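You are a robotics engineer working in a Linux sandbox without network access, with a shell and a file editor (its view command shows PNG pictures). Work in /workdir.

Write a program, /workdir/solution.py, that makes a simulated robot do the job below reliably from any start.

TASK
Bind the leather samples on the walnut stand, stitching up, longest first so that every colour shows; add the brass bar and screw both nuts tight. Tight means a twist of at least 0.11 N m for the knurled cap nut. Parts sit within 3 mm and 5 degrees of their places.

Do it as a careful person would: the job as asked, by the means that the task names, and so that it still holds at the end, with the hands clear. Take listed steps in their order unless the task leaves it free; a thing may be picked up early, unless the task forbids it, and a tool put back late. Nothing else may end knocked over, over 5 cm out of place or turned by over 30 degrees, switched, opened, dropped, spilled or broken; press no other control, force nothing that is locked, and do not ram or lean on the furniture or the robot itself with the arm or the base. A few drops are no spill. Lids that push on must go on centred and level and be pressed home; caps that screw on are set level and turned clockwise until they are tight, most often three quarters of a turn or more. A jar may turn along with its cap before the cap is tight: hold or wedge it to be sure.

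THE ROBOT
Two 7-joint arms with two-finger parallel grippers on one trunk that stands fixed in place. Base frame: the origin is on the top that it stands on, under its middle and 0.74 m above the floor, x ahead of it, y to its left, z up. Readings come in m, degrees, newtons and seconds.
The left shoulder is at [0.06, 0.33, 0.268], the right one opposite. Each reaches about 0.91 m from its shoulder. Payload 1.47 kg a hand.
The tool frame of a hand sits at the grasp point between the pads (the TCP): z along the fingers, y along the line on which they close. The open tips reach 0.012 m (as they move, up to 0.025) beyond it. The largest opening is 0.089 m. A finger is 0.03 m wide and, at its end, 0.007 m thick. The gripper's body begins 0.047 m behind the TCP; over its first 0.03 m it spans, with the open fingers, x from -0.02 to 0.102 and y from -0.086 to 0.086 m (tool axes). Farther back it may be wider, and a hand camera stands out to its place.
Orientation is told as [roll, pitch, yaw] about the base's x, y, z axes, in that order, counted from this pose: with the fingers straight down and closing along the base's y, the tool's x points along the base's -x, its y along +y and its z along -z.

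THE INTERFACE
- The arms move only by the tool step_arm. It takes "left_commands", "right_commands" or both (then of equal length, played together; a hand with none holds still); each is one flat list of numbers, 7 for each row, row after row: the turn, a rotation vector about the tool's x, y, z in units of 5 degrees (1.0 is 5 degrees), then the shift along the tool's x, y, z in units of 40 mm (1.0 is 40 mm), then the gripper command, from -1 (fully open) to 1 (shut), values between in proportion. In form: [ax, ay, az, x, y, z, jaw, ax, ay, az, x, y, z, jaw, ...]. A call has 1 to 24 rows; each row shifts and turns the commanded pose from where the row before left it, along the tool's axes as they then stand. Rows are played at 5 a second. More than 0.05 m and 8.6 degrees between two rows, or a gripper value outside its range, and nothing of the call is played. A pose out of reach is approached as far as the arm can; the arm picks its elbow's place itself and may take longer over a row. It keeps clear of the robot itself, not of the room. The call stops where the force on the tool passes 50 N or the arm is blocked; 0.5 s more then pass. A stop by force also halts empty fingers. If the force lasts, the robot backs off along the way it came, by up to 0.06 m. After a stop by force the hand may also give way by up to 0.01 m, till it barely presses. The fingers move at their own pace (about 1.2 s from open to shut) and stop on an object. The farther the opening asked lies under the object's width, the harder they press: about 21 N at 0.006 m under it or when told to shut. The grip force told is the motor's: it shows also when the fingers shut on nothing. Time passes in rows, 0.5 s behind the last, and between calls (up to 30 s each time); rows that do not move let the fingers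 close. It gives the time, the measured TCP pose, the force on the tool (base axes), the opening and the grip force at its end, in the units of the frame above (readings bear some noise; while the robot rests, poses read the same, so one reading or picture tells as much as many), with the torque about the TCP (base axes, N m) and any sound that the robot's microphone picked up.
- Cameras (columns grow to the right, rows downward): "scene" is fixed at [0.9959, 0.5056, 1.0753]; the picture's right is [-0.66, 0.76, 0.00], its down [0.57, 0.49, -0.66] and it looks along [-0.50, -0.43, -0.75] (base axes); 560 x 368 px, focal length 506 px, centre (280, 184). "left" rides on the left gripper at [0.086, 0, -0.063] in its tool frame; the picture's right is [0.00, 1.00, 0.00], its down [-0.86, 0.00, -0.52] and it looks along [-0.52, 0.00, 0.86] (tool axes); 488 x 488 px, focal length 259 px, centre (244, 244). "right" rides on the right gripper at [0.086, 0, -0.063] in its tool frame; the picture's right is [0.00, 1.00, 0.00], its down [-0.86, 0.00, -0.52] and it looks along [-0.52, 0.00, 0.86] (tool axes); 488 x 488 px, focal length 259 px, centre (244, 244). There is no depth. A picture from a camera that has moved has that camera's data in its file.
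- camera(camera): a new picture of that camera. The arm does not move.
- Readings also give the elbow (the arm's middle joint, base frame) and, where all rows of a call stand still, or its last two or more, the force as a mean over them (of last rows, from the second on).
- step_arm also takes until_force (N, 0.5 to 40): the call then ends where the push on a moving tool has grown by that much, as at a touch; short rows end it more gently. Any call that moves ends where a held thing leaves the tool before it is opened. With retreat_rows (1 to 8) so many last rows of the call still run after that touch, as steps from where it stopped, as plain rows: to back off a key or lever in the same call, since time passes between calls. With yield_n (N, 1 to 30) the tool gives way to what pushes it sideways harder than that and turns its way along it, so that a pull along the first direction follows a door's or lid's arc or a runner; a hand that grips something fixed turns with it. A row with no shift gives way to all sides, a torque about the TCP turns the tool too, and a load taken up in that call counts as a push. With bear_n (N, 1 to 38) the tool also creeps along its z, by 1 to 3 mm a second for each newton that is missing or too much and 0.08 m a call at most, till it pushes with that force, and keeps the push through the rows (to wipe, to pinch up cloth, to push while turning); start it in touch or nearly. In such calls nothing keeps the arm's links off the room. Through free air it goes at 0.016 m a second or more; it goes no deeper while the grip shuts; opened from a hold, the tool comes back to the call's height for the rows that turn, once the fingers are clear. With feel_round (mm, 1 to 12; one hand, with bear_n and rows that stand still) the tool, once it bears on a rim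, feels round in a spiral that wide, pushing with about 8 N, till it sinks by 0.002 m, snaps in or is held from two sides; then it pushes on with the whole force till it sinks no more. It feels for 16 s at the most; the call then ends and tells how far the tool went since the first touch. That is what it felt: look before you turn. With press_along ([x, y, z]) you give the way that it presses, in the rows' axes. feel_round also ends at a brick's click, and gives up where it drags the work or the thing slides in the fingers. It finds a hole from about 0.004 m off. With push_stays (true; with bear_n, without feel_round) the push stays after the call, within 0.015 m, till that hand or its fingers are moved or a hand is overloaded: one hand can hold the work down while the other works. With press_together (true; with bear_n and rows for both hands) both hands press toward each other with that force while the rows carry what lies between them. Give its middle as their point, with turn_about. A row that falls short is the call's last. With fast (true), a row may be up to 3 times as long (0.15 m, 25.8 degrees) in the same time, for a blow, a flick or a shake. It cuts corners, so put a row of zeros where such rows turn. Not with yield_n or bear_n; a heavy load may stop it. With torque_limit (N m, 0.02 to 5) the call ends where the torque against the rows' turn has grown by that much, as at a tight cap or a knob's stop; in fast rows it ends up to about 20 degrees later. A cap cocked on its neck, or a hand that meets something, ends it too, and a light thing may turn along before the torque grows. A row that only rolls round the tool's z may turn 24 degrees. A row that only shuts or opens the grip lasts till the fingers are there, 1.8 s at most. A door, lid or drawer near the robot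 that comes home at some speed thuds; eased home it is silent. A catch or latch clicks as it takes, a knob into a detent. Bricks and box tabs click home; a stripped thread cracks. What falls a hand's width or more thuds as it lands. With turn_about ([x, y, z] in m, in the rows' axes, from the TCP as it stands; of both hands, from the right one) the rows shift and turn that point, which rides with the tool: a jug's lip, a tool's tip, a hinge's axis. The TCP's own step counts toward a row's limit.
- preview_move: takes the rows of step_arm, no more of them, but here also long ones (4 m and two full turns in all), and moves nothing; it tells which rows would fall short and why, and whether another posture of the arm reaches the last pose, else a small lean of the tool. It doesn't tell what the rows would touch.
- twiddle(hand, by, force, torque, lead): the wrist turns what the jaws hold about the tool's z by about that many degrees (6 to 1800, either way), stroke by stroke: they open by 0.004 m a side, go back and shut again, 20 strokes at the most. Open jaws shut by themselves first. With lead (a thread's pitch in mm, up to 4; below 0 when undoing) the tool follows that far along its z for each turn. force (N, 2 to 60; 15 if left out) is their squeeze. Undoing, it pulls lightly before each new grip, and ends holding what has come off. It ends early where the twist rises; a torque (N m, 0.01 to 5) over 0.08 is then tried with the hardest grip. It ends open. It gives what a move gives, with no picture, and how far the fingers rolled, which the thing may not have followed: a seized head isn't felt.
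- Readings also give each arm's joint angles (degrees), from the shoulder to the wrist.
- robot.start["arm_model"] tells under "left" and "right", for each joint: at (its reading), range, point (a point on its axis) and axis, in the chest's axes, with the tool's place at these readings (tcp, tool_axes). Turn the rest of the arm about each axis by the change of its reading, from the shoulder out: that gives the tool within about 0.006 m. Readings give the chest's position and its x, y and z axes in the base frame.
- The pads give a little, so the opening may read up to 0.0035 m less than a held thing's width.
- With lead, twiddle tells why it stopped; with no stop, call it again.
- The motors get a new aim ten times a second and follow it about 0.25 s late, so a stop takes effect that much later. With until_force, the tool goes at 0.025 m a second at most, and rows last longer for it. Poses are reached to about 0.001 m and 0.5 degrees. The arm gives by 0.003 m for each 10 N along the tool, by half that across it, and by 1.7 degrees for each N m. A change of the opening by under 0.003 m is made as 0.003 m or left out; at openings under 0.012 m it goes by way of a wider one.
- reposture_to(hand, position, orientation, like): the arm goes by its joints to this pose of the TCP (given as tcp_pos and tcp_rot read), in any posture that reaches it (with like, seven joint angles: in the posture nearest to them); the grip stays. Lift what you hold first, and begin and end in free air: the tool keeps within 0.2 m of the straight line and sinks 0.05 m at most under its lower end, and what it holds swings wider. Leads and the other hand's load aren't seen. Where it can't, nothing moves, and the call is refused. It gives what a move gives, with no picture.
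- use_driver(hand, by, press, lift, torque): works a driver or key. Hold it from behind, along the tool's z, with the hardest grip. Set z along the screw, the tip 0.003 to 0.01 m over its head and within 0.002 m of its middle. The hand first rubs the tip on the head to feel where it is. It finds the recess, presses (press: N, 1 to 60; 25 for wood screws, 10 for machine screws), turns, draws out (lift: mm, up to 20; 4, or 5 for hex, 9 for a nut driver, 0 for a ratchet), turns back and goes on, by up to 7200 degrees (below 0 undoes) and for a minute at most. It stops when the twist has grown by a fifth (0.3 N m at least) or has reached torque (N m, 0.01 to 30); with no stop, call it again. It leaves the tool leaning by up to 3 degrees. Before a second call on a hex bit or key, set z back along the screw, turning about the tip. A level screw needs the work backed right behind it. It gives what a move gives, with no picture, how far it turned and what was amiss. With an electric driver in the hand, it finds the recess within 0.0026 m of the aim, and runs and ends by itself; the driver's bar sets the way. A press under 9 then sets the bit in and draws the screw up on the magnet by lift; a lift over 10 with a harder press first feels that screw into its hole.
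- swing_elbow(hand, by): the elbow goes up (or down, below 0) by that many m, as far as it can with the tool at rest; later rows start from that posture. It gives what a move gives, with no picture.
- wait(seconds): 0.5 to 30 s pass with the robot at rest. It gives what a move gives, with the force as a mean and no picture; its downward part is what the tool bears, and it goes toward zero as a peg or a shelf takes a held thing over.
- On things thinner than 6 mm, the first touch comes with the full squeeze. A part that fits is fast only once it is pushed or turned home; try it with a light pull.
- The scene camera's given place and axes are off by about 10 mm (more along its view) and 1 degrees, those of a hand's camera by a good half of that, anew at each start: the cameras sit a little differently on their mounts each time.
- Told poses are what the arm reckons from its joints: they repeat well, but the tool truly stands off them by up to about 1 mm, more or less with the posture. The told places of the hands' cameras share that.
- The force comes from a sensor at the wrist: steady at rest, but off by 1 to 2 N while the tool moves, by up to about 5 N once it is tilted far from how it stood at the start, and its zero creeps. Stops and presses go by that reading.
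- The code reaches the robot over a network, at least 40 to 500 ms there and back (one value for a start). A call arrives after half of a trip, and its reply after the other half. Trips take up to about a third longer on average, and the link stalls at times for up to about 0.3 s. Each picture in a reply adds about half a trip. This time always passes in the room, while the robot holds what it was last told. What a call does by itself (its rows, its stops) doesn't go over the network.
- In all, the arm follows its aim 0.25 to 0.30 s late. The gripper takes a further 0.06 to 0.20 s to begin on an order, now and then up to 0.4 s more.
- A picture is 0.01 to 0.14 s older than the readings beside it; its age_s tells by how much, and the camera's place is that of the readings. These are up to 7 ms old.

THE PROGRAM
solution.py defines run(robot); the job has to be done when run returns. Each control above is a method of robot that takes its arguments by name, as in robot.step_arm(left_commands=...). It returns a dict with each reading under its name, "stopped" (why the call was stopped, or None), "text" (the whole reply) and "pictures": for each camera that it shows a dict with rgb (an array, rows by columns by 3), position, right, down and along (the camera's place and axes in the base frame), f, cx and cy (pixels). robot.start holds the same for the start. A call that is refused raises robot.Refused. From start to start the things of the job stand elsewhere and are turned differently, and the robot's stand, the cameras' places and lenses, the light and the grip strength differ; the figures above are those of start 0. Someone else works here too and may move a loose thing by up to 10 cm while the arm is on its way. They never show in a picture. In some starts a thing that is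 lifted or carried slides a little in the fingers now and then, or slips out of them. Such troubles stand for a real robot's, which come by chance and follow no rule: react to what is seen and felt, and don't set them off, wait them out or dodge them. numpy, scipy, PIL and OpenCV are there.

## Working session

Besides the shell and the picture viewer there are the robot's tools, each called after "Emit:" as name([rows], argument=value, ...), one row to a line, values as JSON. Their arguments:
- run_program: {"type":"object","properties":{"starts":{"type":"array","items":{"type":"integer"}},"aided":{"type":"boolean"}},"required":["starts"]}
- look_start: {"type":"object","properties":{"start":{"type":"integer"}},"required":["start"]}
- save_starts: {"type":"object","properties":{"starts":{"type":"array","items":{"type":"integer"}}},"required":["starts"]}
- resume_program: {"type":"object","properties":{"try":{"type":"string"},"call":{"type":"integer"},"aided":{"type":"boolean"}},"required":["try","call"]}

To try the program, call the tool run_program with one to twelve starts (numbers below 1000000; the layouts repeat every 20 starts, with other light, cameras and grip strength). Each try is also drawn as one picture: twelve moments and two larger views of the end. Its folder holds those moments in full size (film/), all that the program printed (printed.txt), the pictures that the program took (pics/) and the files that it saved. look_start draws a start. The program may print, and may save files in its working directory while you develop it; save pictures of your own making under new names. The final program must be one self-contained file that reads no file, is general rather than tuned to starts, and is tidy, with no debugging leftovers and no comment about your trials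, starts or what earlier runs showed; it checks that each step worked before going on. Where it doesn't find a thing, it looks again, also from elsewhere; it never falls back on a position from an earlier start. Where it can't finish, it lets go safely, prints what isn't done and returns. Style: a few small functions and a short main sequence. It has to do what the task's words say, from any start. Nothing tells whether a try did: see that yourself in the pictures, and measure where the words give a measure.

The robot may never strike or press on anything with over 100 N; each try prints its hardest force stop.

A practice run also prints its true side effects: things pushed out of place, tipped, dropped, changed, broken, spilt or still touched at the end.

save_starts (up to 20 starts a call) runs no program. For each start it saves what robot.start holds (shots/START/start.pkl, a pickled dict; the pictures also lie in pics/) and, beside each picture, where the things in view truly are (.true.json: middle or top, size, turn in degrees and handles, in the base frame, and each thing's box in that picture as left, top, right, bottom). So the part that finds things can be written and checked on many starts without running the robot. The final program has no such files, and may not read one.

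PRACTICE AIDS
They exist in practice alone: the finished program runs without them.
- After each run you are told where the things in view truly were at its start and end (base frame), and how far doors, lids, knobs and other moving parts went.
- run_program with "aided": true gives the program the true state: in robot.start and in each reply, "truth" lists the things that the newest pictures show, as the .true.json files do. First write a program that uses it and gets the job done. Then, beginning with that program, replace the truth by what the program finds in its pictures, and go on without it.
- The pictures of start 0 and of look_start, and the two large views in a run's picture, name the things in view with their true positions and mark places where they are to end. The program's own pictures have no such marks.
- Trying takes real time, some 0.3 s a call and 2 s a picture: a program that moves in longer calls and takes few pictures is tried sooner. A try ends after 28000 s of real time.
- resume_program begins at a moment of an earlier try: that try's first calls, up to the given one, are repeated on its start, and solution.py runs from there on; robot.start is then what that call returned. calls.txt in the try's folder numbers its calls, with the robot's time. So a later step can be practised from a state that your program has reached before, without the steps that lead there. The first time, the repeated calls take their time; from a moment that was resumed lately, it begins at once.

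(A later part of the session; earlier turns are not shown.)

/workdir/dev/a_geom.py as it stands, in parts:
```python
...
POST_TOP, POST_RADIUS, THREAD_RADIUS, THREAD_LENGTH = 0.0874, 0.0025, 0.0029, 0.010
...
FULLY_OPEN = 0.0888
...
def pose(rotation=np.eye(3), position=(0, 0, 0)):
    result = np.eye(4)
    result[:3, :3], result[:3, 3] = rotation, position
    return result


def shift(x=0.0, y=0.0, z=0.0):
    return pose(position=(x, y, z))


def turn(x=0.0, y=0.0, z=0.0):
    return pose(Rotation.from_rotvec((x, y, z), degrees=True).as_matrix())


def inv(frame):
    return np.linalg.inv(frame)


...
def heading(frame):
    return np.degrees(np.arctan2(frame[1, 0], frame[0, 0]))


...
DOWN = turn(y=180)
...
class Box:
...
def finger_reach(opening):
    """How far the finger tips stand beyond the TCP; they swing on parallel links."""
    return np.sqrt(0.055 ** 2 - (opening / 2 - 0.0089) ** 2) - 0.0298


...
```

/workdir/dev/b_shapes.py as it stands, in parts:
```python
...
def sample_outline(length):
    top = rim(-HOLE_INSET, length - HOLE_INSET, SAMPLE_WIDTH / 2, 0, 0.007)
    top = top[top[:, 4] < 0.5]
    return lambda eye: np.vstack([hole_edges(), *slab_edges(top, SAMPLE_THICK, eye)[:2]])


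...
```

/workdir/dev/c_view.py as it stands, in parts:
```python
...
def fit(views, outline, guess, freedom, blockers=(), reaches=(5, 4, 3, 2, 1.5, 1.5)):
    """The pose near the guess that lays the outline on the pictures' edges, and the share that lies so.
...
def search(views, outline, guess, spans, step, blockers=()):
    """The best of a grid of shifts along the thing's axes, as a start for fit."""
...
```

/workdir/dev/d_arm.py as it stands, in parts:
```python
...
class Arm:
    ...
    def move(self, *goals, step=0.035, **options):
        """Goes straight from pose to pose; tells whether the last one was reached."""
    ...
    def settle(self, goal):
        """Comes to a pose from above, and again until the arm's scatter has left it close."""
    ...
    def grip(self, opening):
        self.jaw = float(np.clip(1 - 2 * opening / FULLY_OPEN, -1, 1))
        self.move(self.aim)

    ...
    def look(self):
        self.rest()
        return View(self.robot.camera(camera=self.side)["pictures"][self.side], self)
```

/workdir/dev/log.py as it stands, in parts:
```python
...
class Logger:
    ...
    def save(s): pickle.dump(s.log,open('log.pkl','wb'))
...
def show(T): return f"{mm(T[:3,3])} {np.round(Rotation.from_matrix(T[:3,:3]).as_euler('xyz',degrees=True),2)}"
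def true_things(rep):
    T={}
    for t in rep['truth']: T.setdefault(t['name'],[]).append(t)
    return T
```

```bash
cd /workdir && cat dev/d_arm.py dev/log.py dev/e1.py; head -c 5000 runs/007_start0/printed.txt
```

```text
# ---------------------------------------------------------------- arms

class Arm:
    def __init__(self, robot, side):
        self.robot, self.side, self.jaw, self.mount = robot, side, -1.0, CAMERA
        self.sense = 1 if side == "left" else -1
        self.base = np.array([0.06, 0.33 * self.sense])
        self.read(robot.start)
        self.aim = self.tool

    def read(self, reply):
        angles = Rotation.from_euler("xyz", reply[self.side + "_tcp_rot"], degrees=True)
        self.tool = pose(angles.as_matrix(), reply[self.side + "_tcp_pos"]) @ DOWN
        self.opening = reply[self.side + "_gripper_width"]
        self.force = np.array(reply[self.side + "_contact_force"])
        self.joints = reply[self.side + "_joint angles"]
        self.elbow = reply[self.side + "_elbow"]
        return reply

    def rows(self, goals, step):
        rows, last = [], self.aim
        for goal in goals:
            angle, way = turn_between(last, goal), goal[:3, 3] - last[:3, 3]
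            count = max(1, int(np.ceil(max(np.linalg.norm(way) / step, np.linalg.norm(angle) / 8))))
            for k in range(count):
                axes = (last @ turn(*angle * k / count))[:3, :3]
                rows.append([*angle / count / 5, *axes.T @ way / count / 0.04, self.jaw])
            last = goal
        return np.array(rows)

    def move(self, *goals, step=0.035, **options):
        """Goes straight from pose to pose; tells whether the last one was reached."""
        rows = self.rows(goals, step)
        for first in range(0, len(rows), 24):
            commands = {self.side + "_commands": rows[first:first + 24].ravel().tolist()}
            self.stopped = self.read(self.robot.step_arm(**commands, **options))["stopped"]
            if self.stopped:
                break
        arrived = not self.stopped and distance(self.tool, goals[-1]) < 0.004
        self.aim = goals[-1] if arrived else self.tool
        return arrived

    def settle(self, goal):
        """Comes to a pose from above, and again until the arm's scatter has left it close."""
        wish = goal
        for _ in range(6):
            self.move(shift(z=0.004) @ wish, wish)
            self.rest()
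            error = (goal[:3, 3] - self.tool[:3, 3]) * (1, 1, 0)
            if np.linalg.norm(error) < 0.0003:
                break
            wish = shift(*0.5 * error) @ wish

    def grip(self, opening):
        self.jaw = float(np.clip(1 - 2 * opening / FULLY_OPEN, -1, 1))
        self.move(self.aim)

    def rest(self):
        self.read(self.robot.wait(seconds=0.5))

    def look(self):
        self.rest()
        return View(self.robot.camera(camera=self.side)["pictures"][self.side], self)


import pickle, time
class Logger:
    def __init__(s,robot): s._r=robot; s.start=robot.start; s.Refused=robot.Refused; s.log=[('start',{},robot.start)]
    def __getattr__(s,name):
        def call(**kw):
            rep=getattr(s._r,name)(**kw); s.log.append((name,kw,rep)); 
            if 'truth' in rep and rep['truth']: s.truth=rep['truth']
            return rep
        return call
    def note(s,tag,*data): s.log.append(('note',{'tag':tag},data))
    def save(s): pickle.dump(s.log,open('log.pkl','wb'))
def mm(v): return np.round(np.array(v)*1e3,2)
def show(T): return f"{mm(T[:3,3])} {np.round(Rotation.from_matrix(T[:3,:3]).as_euler('xyz',degrees=True),2)}"
def true_things(rep):
    T={}
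    for t in rep['truth']: T.setdefault(t['name'],[]).append(t)
    return T
def fit_mount(arm, views, freedom, coarse):
    import copy
    own=[]
    for v in views:
        v=copy.copy(v); v.tool=np.eye(4); v.blockers=[]; own.append(v)
    g=np.eye(4)
    if coarse:
        g=search(own,finger_outline,g,(0.018,0.016,0.018),0.0012)
    g,q=fit(own,finger_outline,g,freedom)
    arm.mount=inv(g)@arm.mount
    print('mount',show(inv(CAMERA)@arm.mount),q)
def run(robot):
    robot=Logger(robot)
    try: main(robot)
    finally: robot.save()
def main(robot):
    T=true_things(robot.start); L=Arm(robot,'left')
    t=T['walnut sample stand'][0]; stand=shift(*t['centre'][:2])@turn(z=t['yaw']-90)@shift(-0.065)
    views=[]
    for x,yaw in ((0.03,0),(0.07,0),(0.0,40)):
        L.move(stand@shift(x,0,0.14)@turn(z=yaw)@DOWN); views.append(L.look())
    fit_mount(L,views,(.6,.6,.6,.01,.01,.01),True)
    stand=search(views,stand_outline,stand,(.005,.005,0),.001)
    for i in range(2):
        s,q=fit(views,stand_outline,stand,(2,2,3,.005,.005,.005)); print('stand',show(s),q)
        axis=np.cross(s[:3,2],(0,0,1)); axis=np.degrees(views[0].tool[:3,:3].T@axis)
        L.mount=turn(*axis)@L.mount
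        fit_mount(L,views,(0,0,.6,.01,.01,.01),False)
    stand,q=fit(views,stand_outline,stand,(0,0,3,.005,.005,.005)); print('stand',show(stand),q)
    for v in views: print('   single',show(fit([v],stand_outline,stand,(0,0,3,.005,.005,.005))[0]))
    S=sorted([v[0] for k,v in T.items() if 'leather' in k],key=lambda t:-t['size'][1])
    for k,t in enumerate(S[:4]):
        Ln=t['size'][1]; out=sample_outline(Ln)
        s=shift(*t['centre'][:2],0.021)@turn(z=t['yaw']-90)@shift(0.014-Ln/2)
        gx=min(Ln/2-0.014,0.055)
        grasp=lambda s:s@shift(gx,0,finger_reach(0.054)-0.0047)@DOWN
        L.jaw=1-2*0.066/FULLY_OPEN
        L.move(pose(L.aim[:3,:3],[*L.aim[:2,3],0.14]),shift(z=0.1)@grasp(s),shift(z=0.03)@grasp(s))
        v=L.look(); s,q=fit([v],out,s,(2,2,3,.005,.005,.005)); print(t['name'],show(s),q)
        s=shift(*s[:3,3])@turn(z=heading(s))
        L.move(grasp(s),step=0.01); L.grip(0.045); print(' grip',L.opening,L.force)
        held=inv(L.tool)@s
        L.move(shift(z=0.1)@grasp(s))
        hov=stand@shift(0.03,0,POST_TOP+0.015)@inv(held)
        L.move(pose(hov[:3,:3],[*hov[:2,3],L.aim[2,3]]),hov)
        v=L.look(); h,q=fit([v],out,v.tool@held,(1,3,1,.003,.002,.002)); h=inv(v.tool)@h; print(' held',show(inv(DOWN)@held),'->',show(inv(DOWN)@h),q)
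        box=Box(v.tool@h,(-.014,Ln-.014),(-.027,.027),(-.005,0)); stack=Box(stand,(-.014,.138),(-.027,.027),(0,.018+.005*k))
        s2,q=fit([v],stand_outline,stand,(0,0,3,.005,.005,.001),[box]+[stack]*(k>0)); print(' stand',show(s2),q)
        at=lambda z,dx=0,dy=0:s2@shift(dx,dy,z)@inv(h)
        L.settle(at(POST_TOP+0.007)); print(' settled',show(inv(s2)@L.tool@h))
        ok=L.move(at(POST_TOP-0.001),step=0.002,until_force=3); print(' down',ok,show(inv(s2)@L.tool@h),L.force,L.stopped)
        L.look()
        if ok and k in(0,2):
            for d in ((1,0),(-1,0),(0,1),(0,-1)):
                L.move(at(POST_TOP-0.001,d[0]*.004,d[1]*.004),step=0.001,until_force=1.5); L.rest(); print('   probe',d,show(inv(s2)@L.tool@h),L.force)
                L.move(at(POST_TOP-0.001))
        if not ok:
            L.move(at(POST_TOP+0.02)); L.look(); L.move(shift(z=0.1)@grasp(s),shift(z=0.002)@grasp(s)); L.grip(0.066); continue
        top=0.018+0.005*(k+1)
        L.move(at(top+0.006),step=0.01,until_force=6); print(' slid',show(inv(s2)@L.tool@h),L.force,L.stopped)
        L.move(at(top-0.003),step=0.002,until_force=3); print(' seat',show(inv(s2)@L.tool@h),L.force,L.stopped)
        L.grip(0.066); L.move(at(0.115)); v=L.look()
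        f,q=fit([v],out,s2@shift(0,0,top),(1,1,3,.003,.003,.003)); print(' lies',show(inv(s2)@f),q)
        stand,q=fit([v],stand_outline,stand,(0,0,3,.005,.005,.001),[Box(stand,(-.014,.138),(-.027,.027),(0,top))]); print(' stand',show(stand),q)
    L.move(shift(z=0.05)@L.aim)
mount [ 3.71 -5.27 -7.03] [-0.3   0.55  0.01] 0.8630952380952381
stand [228.    54.41  -0.42] [-0.04  0.02  3.36] 0.7845394736842105
mount [ 3.53 -5.32 -7.04] [-0.32  0.62 -0.04] 0.8630952380952381
stand [227.99  54.44  -0.4 ] [ 0.01 -0.    3.43] 0.8026315789473685
mount [ 3.58 -5.32 -7.04] [-0.32  0.6  -0.03] 0.8690476190476191
stand [227.99  54.43  -0.39] [-0.    0.    3.41] 0.8223684210526315
   single [227.88  54.44  -0.36] [-0.    0.    3.41]
   single [ 2.2788e+02  5.4510e+01 -1.0000e-01] [-0.    0.    3.42]
   single [228.32  54.39  -0.67] [-0.   -0.    3.32]
black leather sample [190.83 242.01  20.66] [-0.29  0.3   0.36] 0.7592592592592593
 grip 0.0536 [-0.4  0.   1.1]
 held [-55.05   0.16 -17.14] [-0.1  -0.1  -0.24] -> [-54.91   0.11 -17.56] [-0.04  0.02 -0.07] 0.6470588235294118
 stand [227.76  54.63  -0.3 ] [0.   0.   3.39] 0.6940298507462687
 settled [-5.000e-02 -4.000e-02  9.365e+01] [ 0.06 -0.08  0.04]
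 down True [-0.43  0.39 85.95] [ 0.06 -0.08  0.04] [ 0.  -0.2 -0.2] None
   probe (1, 0) [ 1.37  0.28 85.15] [ 0.06 -0.08  0.04] [-0.2  0.1 -0.3]
   probe (-1, 0) [-0.24  0.17 86.85] [ 0.06 -0.08  0.04] [ 0.2  0.1 -0.4]
   probe (0, 1) [-0.1   0.87 86.85] [ 0.06 -0.08  0.04] [ 0.4 -0.5 -0.5]
   probe (0, -1) [ 2.000e-02 -1.020e+00  8.564e+01] [-0.14  0.12 -0.26] [ 0.1  0.1 -0.4]
 slid [1.000e-02 0.000e+00 2.964e+01] [-0.14  0.12  0.24] [-0.2  0.  -0.4] None
 seat [-0.34 -0.78 23.54] [-0.14  0.12  0.24] [-1.1  0.9  4.8] stopped in row 5 (left hand): the force on the tool changed by as much as was asked; the commanded pose now lies on the row's line, as far along as the tool got
 lies [-0.16 -1.15 21.45] [-0.16  0.29 -1.12] 0.37037037037037035
 stand [227.86  54.56  -0.36] [0.   0.   3.36] 0.8556701030927835
red leather sample [195.84 -60.23  20.26] [ 0.07  0.03 -4.63] 0.7647058823529411
 grip 0.0536 [-0.1  0.   0.4]
 held [-54.72  -0.58 -16.45] [-0.2   0.1  -0.03] -> [-55.54  -1.25 -16.34] [-0.23  0.24 -0.13] 0.0963855421686747
 stand [227.7   54.71  -0.27] [0.   0.   3.42] 0.6791044776119403
 settled [-1.000e-02 -5.000e-02  9.435e+01] [ 0.07 -0.26  0.05]
 down True [ 0.16 -0.46 86.75] [ 0.07 -0.26  0.05] [0.  0.1 0.1] None
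 slid [ 0.39  0.62 34.34] [ 0.07 -0.16 -0.05] [0.  0.  0.2] None
 seat [ 0.76  0.2  30.64] [ 0.07 -0.16 -0.05] [-0.2  0.5  1.1] stopped in row 5 (left hand): the force on the tool changed by as much as was asked; the commanded pose now lies on the row's line, as far along as the tool got
 lies [-0.55 -0.98 26.21] [0.09 0.05 2.61] 0.3235294117647059
 stand [227.82  54.58  -0.38] [0.   0.   3.35] 0.8247422680412371
blue leather sample [ 183.88 -224.53   20.41] [-0.6   0.43 -4.53] 0.826530612244898
 grip 0.0536 [-0.1 -0.1  0.1]
 held [-50.76  -0.58 -18.  ] [ 0.1   0.1  -0.03] -> [-50.47   0.08 -17.86] [ 0.43  0.33 -0.08] 0.7032967032967034
 stand [227.7   54.68  -0.43] [0.   0.   3.38] 0.75
 settled [-5.000e-02 -1.500e-01  9.478e+01] [-0.07  0.23 -0.06]
 down True [-4.000e-02  1.500e-01  8.678e+01] [-0.07  0.23 -0.06] [ 0.   0.1 -0.3] None
   probe (1, 0) [ 1.27  0.28 86.38] [-0.07  0.23 -0.06] [ 0.   0.  -0.5]
   probe (-1, 0) [-4.300e-01 -2.000e-02  8.703e+01] [ 0.23 -0.17 -0.06] [ 0.2  0.  -0.3]
   probe (0, 1) [ 0.49  0.54 85.98] [-0.07  0.23  0.04] [ 0.1 -0.2 -0.2]
   probe (0, -1) [-0.37 -0.92 85.83] [-0.07 -0.17 -0.06] [ 0.1  0.3 -0.4]
 slid [-0.09  0.48 38.93] [-0.07 -0.17  0.04] [ 0.1  0.1 -0.2] None
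 seat [-0.23 -0.22 29.53] [-0.07 -0.17  0.04] [ 0.   0.1 -0.2] None
 lies [-0.35 -0.47 28.47] [-0.01  0.11 -0.02] 0.6632653061224489
 stand [227.77  54.51  -0.36] [0.   0.   3.39] 0.8298969072164949
brown leather sample [192.15 160.26  20.39] [-0.04  0.22  0.44] 0.8301886792452831
 grip 0.0536 [0.  0.1 0.1]
 held [-44.75  -0.32 -17.22] [ 0.1   0.   -0.06] -> [-44.96   0.06 -17.5 ] [ 0.    0.02 -0.02] 0.7023809523809523
 stand [227.9   54.66  -0.25] [0.   0.   3.38] 0.7101449275362319
 settled [-0.76  0.51 94.25] [ 0.1   0.02 -0.  ]
 down True [-2.900e-01 -2.000e-02  8.595e+01] [ 0.1   0.02 -0.  ] [-0.1  0.1  0.2] None
 slid [ 3.100e-01 -3.000e-02  4.425e+01] [0.1  0.02 0.1 ] [0.2 0.1 0.2] None
 seat [-0.07  0.3  39.45] [ 0.2   0.02 -0.  ] [-0.2  0.2  0.7] stopped in row 4 (left hand): the force on the tool changed by as much as was asked; the commanded pose now lies on the row's line, as far along as the tool got
 lies [-1.39 -0.82 34.31] [0.11 0.17 2.71] 0.3695652173913043
 stand [227.77  54.39  -0.26] [0.   0.   3.38] 0.8546511627906976
```

```bash
cd /workdir && ls runs/007_start0 runs/007_start0/pics runs/007_start0/film; cat runs/007_start0/calls.txt | head -120; cat runs/007_start2/printed.txt | grep -v probe | head -80
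```

```text
runs/007_start0:
calls.txt
film
film.png
log.pkl
pics
printed.txt
solution.py

runs/007_start0/film:
00_0s.png
01_20s.png
02_32s.png
03_49s.png
04_61s.png
05_79s.png
06_90s.png
07_107s.png
08_119s.png
09_143s.png
10_159s.png
11_179s.png

runs/007_start0/pics:
000_left.json
000_left.png
000_right.json
000_right.png
000_scene.json
000_scene.png
003_left.json
003_left.png
007_left.json
007_left.png
010_left.json
010_left.png
014_left.json
014_left.png
021_left.json
021_left.png
034_left.json
034_left.png
056_left.json
056_left.png
060_left.json
060_left.png
067_left.json
067_left.png
073_left.json
073_left.png
081_left.json
081_left.png
085_left.json
085_left.png
092_left.json
092_left.png
110_left.json
110_left.png
131_left.json
131_left.png
135_left.json
135_left.png
142_left.json
142_left.png
159_left.json
159_left.png
166_left.json
166_left.png
1 2.2 s step_arm
2 3.5 s wait
3 3.7 s camera
4 4.9 s step_arm
5 6.1 s wait
6 6.3 s camera
7 8.4 s step_arm
8 9.6 s wait
9 9.8 s camera
10 13.6 s step_arm
11 14.8 s wait
12 15.0 s camera
13 16.6 s step_arm
14 18.4 s step_arm
15 19.7 s step_arm
16 22.0 s step_arm
17 23.2 s wait
18 23.4 s camera
19 24.6 s step_arm
20 25.9 s wait
21 27.0 s step_arm
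22 28.2 s wait
23 29.3 s step_arm
24 30.5 s wait
25 31.7 s step_arm
26 32.9 s wait
27 34.6 s step_arm
28 35.8 s wait
29 36.0 s camera
30 37.7 s step_arm
31 38.9 s wait
32 39.8 s step_arm
33 41.0 s step_arm
34 42.2 s wait
35 43.1 s step_arm
36 44.4 s step_arm
37 45.8 s wait
38 46.7 s step_arm
39 48.1 s step_arm
40 49.4 s wait
41 50.3 s step_arm
42 53.3 s step_arm
43 55.1 s step_arm
44 56.5 s step_arm
45 57.8 s step_arm
46 59.0 s wait
47 59.2 s camera
48 61.5 s step_arm
49 62.7 s wait
50 62.9 s camera
51 64.5 s step_arm
52 65.8 s step_arm
53 67.2 s step_arm
54 69.1 s step_arm
55 70.3 s wait
56 70.5 s camera
57 71.8 s step_arm
58 73.0 s wait
59 74.7 s step_arm
60 75.9 s wait
61 76.1 s camera
62 79.1 s step_arm
63 80.7 s step_arm
64 82.0 s step_arm
65 83.5 s step_arm
66 84.7 s wait
67 84.9 s camera
68 89.0 s step_arm
69 90.2 s wait
70 90.4 s camera
71 92.8 s step_arm
72 94.3 s step_arm
73 95.7 s step_arm
74 98.5 s step_arm
75 99.8 s wait
76 100.0 s camera
77 101.2 s step_arm
78 102.4 s wait
79 103.5 s step_arm
80 104.8 s wait
81 105.9 s step_arm
82 107.1 s wait
83 108.2 s step_arm
84 109.4 s wait
85 110.6 s step_arm
86 111.8 s wait
87 112.9 s step_arm
88 114.1 s wait
89 115.9 s step_arm
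90 117.1 s wait
91 117.3 s camera
92 118.9 s step_arm
93 120.1 s wait
94 121.1 s step_arm
95 122.4 s step_arm
96 123.6 s wait
97 124.5 s step_arm
98 125.8 s step_arm
99 127.0 s wait
100 128.0 s step_arm
101 129.5 s step_arm
102 130.8 s wait
103 131.7 s step_arm
104 134.3 s step_arm
105 136.0 s step_arm
106 137.5 s step_arm
107 138.8 s step_arm
108 140.0 s wait
109 140.2 s camera
110 142.6 s step_arm
111 143.8 s wait
112 144.1 s camera
113 145.7 s step_arm
114 147.1 s step_arm
115 148.5 s step_arm
116 150.3 s step_arm
117 151.5 s wait
118 151.7 s camera
119 153.2 s step_arm
120 154.4 s wait
mount [ -2.91  -1.97 -11.67] [-0.26  0.33 -0.12] 0.9047619047619048
stand [206.13  43.27   0.72] [-0.25 -0.22  6.83] 0.8803986710963455
mount [ -3.78  -1.54 -11.79] [-0.05  0.68 -0.21] 0.9226190476190477
stand [205.61  43.41   0.6 ] [-0.07 -0.05  7.09] 0.8571428571428571
mount [ -4.05  -1.44 -11.82] [ 0.    0.79 -0.25] 0.8988095238095238
stand [205.48  43.49   0.63] [-0.   -0.    7.15] 0.8435940099833611
   single [205.34  43.6    0.94] [0.   0.   7.21]
   single [205.61  43.25   0.87] [-0.    0.    7.22]
   single [2.0539e+02 4.3540e+01 1.4000e-01] [-0.    0.    7.05]
black leather sample [168.61 245.91  21.76] [-0.49  0.31  0.4 ] 0.8148148148148148
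 grip 0.0536 [-0.1 -0.1  0.5]
 held [-54.62   0.69 -18.13] [ 0.  -0.2 -0. ] -> [-53.53  -0.43 -18.38] [0.01 0.07 0.41] 0.7326732673267327
 stand [205.77  43.29   1.07] [ 0.   -0.    7.29] 0.6716417910447762
 settled [-0.19 -0.14 94.16] [ 0.21 -0.14  0.22]
 down True [ 0.21 -0.19 85.86] [ 0.21 -0.14  0.22] [ 0.2  0.1 -0.2] None
 slid [ 0.59 -0.5  29.07] [-0.29 -0.13  0.22] [-0.1  0.1 -0.5] None
 seat [-0.08 -0.63 23.66] [-0.29 -0.03  0.12] [-0.1  0.2 -0.1] stopped in row 5 (left hand): the force on the tool changed by as much as was asked; the commanded pose now lies on the row's line, as far along as the tool got
 lies [ 0.85 -1.4  16.18] [ 0.01  1.01 -0.08] 0.5740740740740741
 stand [205.62  43.52   0.92] [-0.    0.    7.24] 0.8556701030927835
red leather sample [164.   -61.53  22.03] [-0.02  0.32  0.29] 0.7843137254901961
 grip 0.0536 [-0.2 -0.1 -0.1]
 held [-56.03   0.36 -17.27] [-0.    0.1  -0.21] -> [-55.53  -0.43 -17.68] [-0.09  0.24  0.39] 0.7604166666666666
 stand [205.83  43.16   1.  ] [0.   0.   7.23] 0.7142857142857143
 settled [ 0.12  0.41 93.74] [ 0.11 -0.36  0.06]
 down True [ 2.700e-01 -1.000e-02  8.554e+01] [ 0.11 -0.36  0.06] [-0.1  0.1 -0.3] None
 slid [ 0.63  0.45 33.34] [ 0.11 -0.36  0.06] [ 0.1 -0.3 -0.4] None
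 seat [ 0.83  0.62 28.84] [ 0.11 -0.26  0.06] [ 0.   0.2 -0.2] stopped in row 5 (left hand): the force on the tool changed by as much as was asked; the commanded pose now lies on the row's line, as far along as the tool got
 lies [ 1.09  0.65 25.01] [-0.11  0.74 -0.41] 0.4215686274509804
 stand [205.61  43.44   0.93] [0.   0.   7.27] 0.8762886597938144
blue leather sample [ 163.62 -225.32   21.61] [-0.23  0.38  0.29] 0.7755102040816326
 grip 0.054 [0.1 0.3 0. ]
 held [-50.81   0.78 -18.  ] [ 0.2   0.1  -0.21] -> [-50.24  -0.25 -18.03] [0.22 0.39 0.19] 0.7282608695652174
 stand [205.48  43.15   1.16] [0.   0.   7.23] 0.6492537313432836
 settled [-3.000e-02 -1.400e-01  9.454e+01] [ 0.12  0.09 -0.04]
 down True [ 0.38 -0.09 86.94] [ 0.12  0.09 -0.04] [-0.3  0.5 -0.8] None
 slid [ 0.04 -0.47 38.5 ] [ 0.12 -0.41  0.36] [ 0.3  0.4 -0.8] None
 seat [-0.09 -0.66 33.4 ] [ 0.12 -0.41  0.36] [0.1 0.2 0. ] stopped in row 5 (left hand): the force on the tool changed by as much as was asked; the commanded pose now lies on the row's line, as far along as the tool got
 lies [-0.36 -0.51 32.6 ] [ 0.04 -0.18  0.61] 0.6326530612244898
 stand [205.6   43.43   0.91] [0.   0.   7.26] 0.8402061855670103
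brown leather sample [168.82 163.53  21.99] [-0.08  0.24  0.44] 0.7934782608695652
 grip 0.0536 [ 0.1  0.6 -0.1]
 held [-46.05  -0.65 -17.59] [-0.   -0.1   0.04] -> [-45.58  -0.37 -17.91] [0.13 0.18 0.35] 0.7764705882352941
 stand [205.64  43.43   1.05] [0.   0.   7.34] 0.781021897810219
 settled [1.10e-01 8.00e-02 9.52e+01] [ 0.03  0.38 -0.09]
 down True [-0.24  0.42 86.3 ] [-0.07  0.38  0.01] [-0.1  0.3 -0.3] None
 slid [ 0.36  0.25 44.72] [ 0.03  0.28 -0.09] [-0.4  0.4 -0.4] None
 seat [ 0.31 -0.14 38.52] [ 0.03  0.28 -0.09] [0.  0.  0.2] stopped in row 5 (left hand): the force on the tool changed by as much as was asked; the commanded pose now lies on the row's line, as far along as the tool got
 lies [-0.09  0.18 37.81] [-0.03 -0.05 -0.09] 0.7282608695652174
 stand [205.62  43.57   1.05] [0.   0.   7.26] 0.7965116279069767
```

```bash
cd /workdir && python3 -c "
import pickle
L=pickle.load(open('runs/007_start0/log.pkl','rb'))
for i,(n,k,r) in enumerate(L):
    if 49<=i<=70:
        if n=='camera': print(i,n); continue
        print(i,n,r.get('time'),r.get('left_tcp_pos'),r.get('left_gripper_width'),r.get('left_finger_force'),r.get('left_contact_force'),r.get('stopped'), [ (a,b) for a,b in r.items() if 'sound' in a or 'heard' in a])
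print(L[54][2]['text'])
print(L[55][2]['text'])
"
python3 -c "
from PIL import Image
import glob
fs=['060','067','073']
ims=[Image.open(f'/workdir/runs/007_start0/pics/{f}_left.png').convert('RGB') for f in fs]
W=sum(i.width for i in ims); m=Image.new('RGB',(W,ims[0].height)); x=0
for i in ims: m.paste(i,(x,0)); x+=i.width
m.save('/workdir/m.png')"
```

```text
49 wait 62.7 [0.2508, -0.0648, 0.0676] 0.066 0.0 [-0.1, 0.0, 0.1] None []
50 camera
51 step_arm 64.5 [0.2505, -0.0644, 0.0369] 0.066 0.0 [0.0, 0.1, 0.4] None []
52 step_arm 65.8 [0.2504, -0.0641, 0.0368] 0.0536 16.8 [-0.1, 0.0, 0.4] None []
53 step_arm 67.2 [0.2503, -0.0633, 0.1372] 0.0448 0.1 [0.0, 0.2, 0.0] stopped in row 3 (left hand): the held thing left the tool; the commanded pose is now the measured one []
54 step_arm 69.1 [0.3123, 0.0605, 0.1193] 0.0448 0.0 [0.1, 0.0, 0.1] None []
55 wait 70.3 [0.3122, 0.0602, 0.1195] 0.0448 0.2 [0.0, 0.1, 0.2] None []
56 camera
57 step_arm 71.8 [0.2829, 0.0593, 0.111] 0.0448 0.0 [0.3, 0.2, 0.1] None []
58 wait 73.0 [0.2829, 0.0593, 0.1109] 0.0448 0.0 [0.1, 0.2, 0.1] None []
59 step_arm 74.7 [0.2831, 0.0589, 0.1033] 0.0448 0.2 [0.0, 0.1, 0.1] None []
60 wait 75.9 [0.283, 0.059, 0.1033] 0.0448 0.1 [-0.1, 0.3, 0.4] None []
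61 camera
62 step_arm 79.1 [0.2833, 0.0599, 0.0508] 0.0448 0.0 [0.0, 0.0, 0.2] None []
63 step_arm 80.7 [0.2837, 0.0595, 0.0471] 0.0448 0.1 [-0.2, 0.5, 1.1] stopped in row 5 (left hand): the force on the tool changed by as much as was asked; the commanded pose now lies on the row's line, as far along as the tool got []
64 step_arm 82.0 [0.2837, 0.0595, 0.0471] 0.066 0.2 [-0.2, 0.3, 0.1] None []
65 step_arm 83.5 [0.2824, 0.0595, 0.1316] 0.066 0.1 [0.1, 0.1, 0.0] None []
66 wait 84.7 [0.2823, 0.0594, 0.1313] 0.066 0.1 [-0.2, 0.1, 0.1] None []
67 camera
68 step_arm 89.0 [0.2351, -0.2288, 0.0697] 0.066 0.1 [-0.1, 0.2, 0.0] None []
69 wait 90.2 [0.2351, -0.2288, 0.0697] 0.066 0.0 [0.0, 0.1, 0.1] None []
70 camera
time: 69.1
left_tcp_pos: [0.3123, 0.0605, 0.1193]
left_tcp_rot: [0.0, -0.1, 3.5]
left_contact_force: [0.1, 0.0, 0.1]
left_ft_torque: [-0.01, -0.01, 0.0]
left_gripper_width: 0.0448
left_finger_force: 0.0
left_joint angles: [59.1, -9.6, -12.2, 146.8, -3.1, 42.5, -127.2]
left_elbow: [0.0701, 0.334, 0.565]
right_tcp_pos: [0.55, -0.3303, 0.2166]
right_tcp_rot: [0.0, -0.1, -0.1]
right_contact_force: [-0.1, 0.0, 0.1]
right_ft_torque: [0.01, -0.01, 0.01]
right_gripper_width: 0.0888
right_finger_force: 0.1
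right_joint angles: [104.8, -40.2, -87.9, 110.9, -41.9, 75.4, -149.7]
right_elbow: [0.159, -0.4981, 0.493]
left joints allow a turn about the tool's z of: [50.0, -310.0]
chest position: [0.0, -0.0001, 0.2681]
chest axes: [[1.0, 0.0, 0.0], [0.0, 1.0, 0.0], [0.0, 0.0, 1.0]]
time: 70.3
left_tcp_pos: [0.3122, 0.0602, 0.1195]
left_tcp_rot: [-0.1, -0.2, 3.5]
left_contact_force: [0.0, 0.1, 0.2]
left_mean force: [-0.01, 0.04, 0.09]
left_ft_torque: [-0.03, -0.02, 0.01]
left_gripper_width: 0.0448
left_finger_force: 0.2
left_joint angles: [59.1, -9.6, -12.2, 146.8, -3.1, 42.5, -127.2]
left_elbow: [0.0701, 0.334, 0.565]
right_tcp_pos: [0.5499, -0.3303, 0.2166]
right_tcp_rot: [0.0, -0.1, -0.1]
right_contact_force: [-0.2, 0.0, 0.2]
right_mean force: [-0.13, 0.01, 0.17]
right_ft_torque: [0.01, -0.03, 0.01]
right_gripper_width: 0.0888
right_finger_force: 0.1
right_joint angles: [104.8, -40.2, -87.9, 110.9, -41.9, 75.4, -149.7]
right_elbow: [0.159, -0.4981, 0.493]
chest position: [0.0, -0.0001, 0.2681]
chest axes: [[1.0, 0.0, 0.0], [0.0, 1.0, 0.0], [0.0, 0.0, 1.0]]
```

View /workdir/m.png

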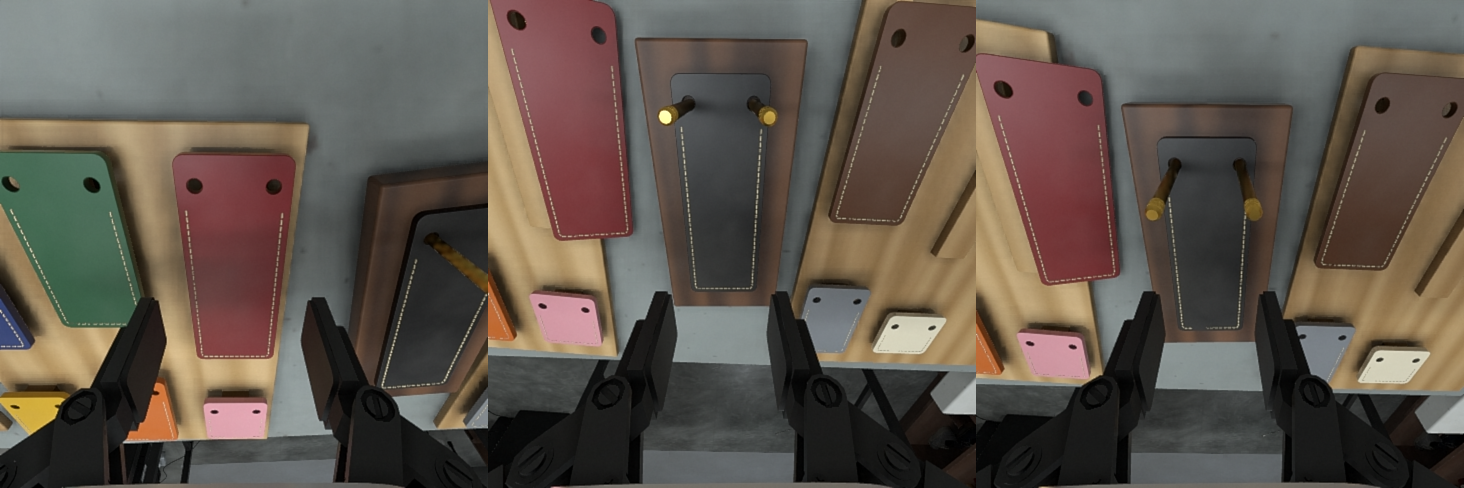

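```bash
cd /workdir && cat tab.py; python3 - <<'E'
import json,glob
for s in range(20):
    T={}
    for f in glob.glob(f'shots/{s}/pics/*.true.json'):
        d=json.load(open(f))
        d=d if isinstance(d,list) else d.get('things',d)
        for t in d:
            if 'nut' in t['name'] or 'bar' in t['name']:
                T[(t['name'],tuple(round(x,3) for x in t.get('centre',t.get('top'))))]=t
    print(s,[(k[0][-8:],k[1],round(v.get('yaw',0)),v.get('tilt')) for k,v in T.items()])
print(list(T.values()))
E
```

```text
import json,pickle,sys
for s in range(20):
    T={}
    allt=[]
    for c in ['scene','left','right']:
        for t in json.load(open(f'shots/{s}/pics/000_{c}.true.json'))['things']:
            k=(t['name'],tuple(t['centre']))
            if k not in T: T[k]=t
    st=pickle.load(open(f'shots/{s}/start.pkl','rb'))
    print('== start',s,'L',st['left_tcp_pos'],'R',st['right_tcp_pos'],'chest',st['chest position'],'scene',st['pictures']['scene']['position'],st['pictures']['scene']['f'],st['pictures']['left']['f'],st['pictures']['right']['f'])
    for t in T.values():
        if 'divider' in t['name']: continue
        print('   ',t['name'][:14].ljust(14),t['centre'],t['size'],t['yaw'],t['tilt'],t['foot_top_z'], {k:v for k,v in t.items() if k not in('name','centre','size','yaw','tilt','foot_top_z','box')} or '')
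0 [('le stand', (0.293, 0.058, 0.044), 94, 0), ('ding bar', (0.095, 0.075, 0.004), 69, 0), (' cap nut', (0.445, 0.375, 0.009), 2, 88), (' cap nut', (0.389, 0.367, 0.009), 173, 88)]
1 [('le stand', (0.311, 0.062, 0.044), 91, 0), ('ding bar', (0.295, 0.328, 0.012), -155, 0), (' cap nut', (0.115, 0.224, 0.007), 176, 0), (' cap nut', (0.162, 0.309, 0.015), -49, 0)]
2 [('le stand', (0.27, 0.052, 0.044), 97, 0), ('ding bar', (0.212, 0.352, 0.012), -141, 0), (' cap nut', (0.488, 0.169, 0.007), 18, 0), (' cap nut', (0.415, 0.066, 0.007), 80, 0)]
3 [('le stand', (0.244, 0.055, 0.044), 88, 0), ('ding bar', (0.315, 0.321, 0.012), 127, 0), (' cap nut', (0.461, 0.348, 0.007), -21, 0), (' cap nut', (0.095, 0.175, 0.007), 69, 0)]
4 [('le stand', (0.231, 0.046, 0.044), 93, 0), ('ding bar', (0.453, 0.318, 0.012), 75, 0), (' cap nut', (0.164, 0.325, 0.015), -30, 0), (' cap nut', (0.328, 0.367, 0.007), 134, 0)]
5 [('le stand', (0.282, 0.062, 0.044), 87, 0), ('ding bar', (0.093, 0.125, 0.004), -95, 0), (' cap nut', (0.26, 0.351, 0.015), -84, 0), (' cap nut', (0.177, 0.31, 0.015), -13, 0)]
6 [('le stand', (0.23, 0.065, 0.044), 90, 0), ('ding bar', (0.467, 0.295, 0.004), 93, 0), (' cap nut', (0.292, 0.371, 0.009), -5, 88), (' cap nut', (0.249, 0.303, 0.015), 179, 0)]
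7 [('le stand', (0.232, 0.069, 0.044), 90, 0), ('ding bar', (0.072, 0.149, 0.004), -122, 0), (' cap nut', (0.269, 0.296, 0.015), 75, 0), (' cap nut', (0.183, 0.37, 0.011), 99, 33)]
8 [('le stand', (0.288, 0.046, 0.044), 87, 0), ('ding bar', (0.09, 0.164, 0.004), 49, 0), (' cap nut', (0.177, 0.392, 0.007), 111, 180), (' cap nut', (0.443, 0.34, 0.015), -131, 0)]
9 [('le stand', (0.312, 0.046, 0.044), 91, 0), ('ding bar', (0.174, 0.363, 0.011), 168, 29), (' cap nut', (0.47, 0.244, 0.007), -68, 0), (' cap nut', (0.48, 0.2, 0.007), -19, 0)]
10 [('le stand', (0.302, 0.06, 0.044), 89, 0), ('ding bar', (0.176, 0.319, 0.012), 152, 0), (' cap nut', (0.092, 0.057, 0.007), -71, 0), (' cap nut', (0.436, 0.375, 0.009), 179, 88)]
11 [('le stand', (0.231, 0.046, 0.044), 87, 0), ('ding bar', (0.177, 0.347, 0.012), -178, 0), (' cap nut', (0.019, 0.188, 0.007), 101, 0), (' cap nut', (0.419, 0.324, 0.015), 160, 0)]
12 [('le stand', (0.314, 0.044, 0.044), 90, 0), ('ding bar', (0.25, 0.385, 0.008), 92, 9), (' cap nut', (0.165, 0.028, 0.007), -68, 0), (' cap nut', (0.442, 0.051, 0.007), 50, 0)]
13 [('le stand', (0.32, 0.062, 0.044), 86, 0), ('ding bar', (0.201, 0.327, 0.012), 90, 0), (' cap nut', (0.334, 0.239, 0.015), 20, 0), (' cap nut', (0.302, 0.374, 0.007), -174, 0)]
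14 [('le stand', (0.36, 0.049, 0.044), -91, 0), (' cap nut', (0.47, 0.245, 0.007), -143, 0), (' cap nut', (0.017, 0.256, 0.007), 98, 0)]
15 [('le stand', (0.263, 0.053, 0.044), 92, 0), ('ding bar', (0.458, 0.215, 0.011), -115, 20), (' cap nut', (0.382, 0.317, 0.015), -114, 0), (' cap nut', (0.446, 0.332, 0.015), 10, 0)]
16 [('le stand', (0.284, 0.05, 0.044), 87, 0), ('ding bar', (0.103, 0.097, 0.004), 170, 0), (' cap nut', (0.101, 0.035, 0.007), -100, 0), (' cap nut', (0.423, 0.013, 0.007), 174, 0)]
17 [('le stand', (0.272, 0.057, 0.044), -93, 0), ('ding bar', (0.371, 0.375, 0.009), -151, 12), (' cap nut', (0.215, 0.317, 0.015), -1, 0), (' cap nut', (0.408, 0.009, 0.007), 6, 0)]
18 [('le stand', (0.244, 0.05, 0.044), 94, 0), ('ding bar', (0.263, 0.352, 0.012), -160, 0), (' cap nut', (0.164, 0.316, 0.015), -135, 0), (' cap nut', (0.1, 0.239, 0.007), -146, 0)]
19 [('le stand', (0.305, 0.055, 0.044), 86, 0), ('ding bar', (0.456, 0.331, 0.011), -179, 15), (' cap nut', (0.054, 0.087, 0.007), -67, 0), (' cap nut', (0.461, 0.253, 0.011), -104, 33)]
[{'name': 'walnut sample stand', 'centre': [0.305, 0.055, 0.044], 'size': [0.09, 0.19, 0.087], 'yaw': 86.0, 'tilt': 0, 'foot_top_z': [0.0, 0.087], 'box': [106, 0, 205, 141]}, {'name': 'brass binding bar', 'centre': [0.456, 0.331, 0.011], 'size': [0.054, 0.022, 0.008], 'yaw': -179.0, 'tilt': 15, 'foot_top_z': [0.0, 0.022], 'box': [371, 162, 403, 201]}, {'name': 'knurled cap nut', 'centre': [0.054, 0.087, 0.007], 'size': [0.017, 0.017, 0.014], 'yaw': -67.0, 'tilt': 0, 'foot_top_z': [0.0, 0.014]}, {'name': 'knurled cap nut', 'centre': [0.461, 0.253, 0.011], 'size': [0.017, 0.017, 0.014], 'yaw': -104.0, 'tilt': 33, 'foot_top_z': [-0.001, 0.022], 'box': [319, 177, 334, 193]}]
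```

```bash
cd /workdir && cat > dev/e2.py <<'E'
def fit_mount(arm, views, freedom, coarse):
    import copy
    own=[]
    for v in views:
        v=copy.copy(v); v.tool=np.eye(4); v.blockers=[]; own.append(v)
    g=np.eye(4)
    if coarse:
        g=search(own,finger_outline,g,(0.018,0.016,0.018),0.0012)
    g,q=fit(own,finger_outline,g,freedom)
    arm.mount=inv(g)@arm.mount
def run(robot):
    robot=Logger(robot)
    try: main(robot)
    finally: robot.save()
def true_all(robot):
    T={}
    for n,k,r in robot.log:
        if n in('start','camera') and r.get('truth'):
            for name,v in true_things(r).items():
                if 'nut' in name and len(v)<2 and name in T: continue
                T[name]=v
    return T
def main(robot):
    T=true_things(robot.start); L=Arm(robot,'left')
    t=T['walnut sample stand'][0]; stand=shift(*t['centre'][:2])@turn(z=t['yaw']-90)@shift(-0.065)
    views=[]
    for x,yaw in ((0.03,0),(0.07,0),(0.0,40)):
        L.move(stand@shift(x,0,0.14)@turn(z=yaw)@DOWN); views.append(L.look())
    fit_mount(L,views,(.6,.6,.6,.01,.01,.01),True)
    stand=search(views,stand_outline,stand,(.005,.005,0),.001)
    for i in range(2):
        s,q=fit(views,stand_outline,stand,(2,2,3,.005,.005,.005))
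        axis=np.cross(s[:3,2],(0,0,1)); axis=np.degrees(views[0].tool[:3,:3].T@axis)
        L.mount=turn(*axis)@L.mount
        fit_mount(L,views,(0,0,.6,.01,.01,.01),False)
    stand,q=fit(views,stand_outline,stand,(0,0,3,.005,.005,.005)); print('stand',show(stand),q)
    print('MOUNT',L.mount.tolist())
    S=sorted([v[0] for k,v in T.items() if 'leather' in k],key=lambda t:-t['size'][1])+T['brass binding bar']
    for k,t in enumerate(S):
        bar=k==10
        if bar:
            out=bar_outline; Ln=0.025; gx=0; depth=0.0065; yaw=(t['yaw']-90+60)%180-60
            s=shift(*t['centre'][:2],t['centre'][2]+0.004)@turn(z=yaw)
        else:
            Ln=t['size'][1]; out=sample_outline(Ln); depth=0.0065
            s=shift(*t['centre'][:2],0.021)@turn(z=t['yaw']-90)@shift(0.014-Ln/2)
            gx=min(Ln/2-0.014,0.055)
        grasp=lambda s:s@shift(gx,0,finger_reach(0.054)-depth)@DOWN
        L.jaw=1-2*0.066/FULLY_OPEN
        L.move(pose(L.aim[:3,:3],[*L.aim[:2,3],0.14]),shift(z=0.1)@grasp(s),shift(z=0.03)@grasp(s))
        v=L.look(); s,q=fit([v],out,s,(2,2,3,.005,.005,.005)); print(t['name'],show(s),round(q,2))
        s=shift(*s[:3,3])@turn(z=heading(s))
        L.move(grasp(s),step=0.01); L.grip(0.045)
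        held=inv(L.tool)@s
        ok=L.move(shift(z=0.1)@grasp(s),step=0.02); print(' lift',L.opening,L.stopped)
        hov=stand@shift(0.03,0,POST_TOP+0.018)@inv(held)
        L.move(pose(hov[:3,:3],[*hov[:2,3],L.aim[2,3]]),hov)
        v=L.look(); h,q=fit([v],out,v.tool@held,(1,3,1,.003,.002,.002)); h=inv(v.tool)@h; print(' held',show(inv(DOWN)@held),'->',show(inv(DOWN)@h),round(q,2))
        box=Box(v.tool@h,(-.014,Ln-.014),(-.027,.027),(-.008,0)); stack=Box(stand,(-.014,.138),(-.027,.027),(0,.018+.005*k))
        s2,q=fit([v],stand_outline,stand,(0,0,3,.005,.005,.001),[box]+[stack]*(k>0)); print(' stand',show(s2),round(q,2))
        at=lambda z,dx=0,dy=0:s2@shift(dx,dy,z)@inv(h)
        th=0.008 if bar else 0.005
        L.settle(at(POST_TOP+0.002+th))
        ok=L.move(at(POST_TOP-0.001),step=0.002,until_force=3); print(' down',ok,show(inv(s2)@L.tool@h))
        if not ok:
            L.look(); return
        top=0.0183+0.005*k+th
        if top+0.006<POST_TOP-0.002: L.move(at(top+0.006),step=0.01,until_force=6)
        L.move(at(top-0.003),step=0.002,until_force=3); print(' seat',show(inv(s2)@L.tool@h),top,L.force,bool(L.stopped))
        L.grip(0.066); L.move(at(0.115)); v=L.look()
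        f,q=fit([v],out,s2@shift(0,0,top),(1,1,3,.003,.003,.003)); print(' lies',show(inv(s2)@f),round(q,2))
        stand,q=fit([v],stand_outline,stand,(0,0,3,.005,.005,.001),[Box(stand,(-.014,.138),(-.027,.027),(0,top))])
    print('STAND',stand.tolist())
    L.move(shift(z=0.05)@L.aim)
E
cat dev/a_geom.py dev/b_shapes.py dev/c_view.py dev/d_arm.py dev/log.py dev/e2.py > solution.py
```

```text
(no output)
```

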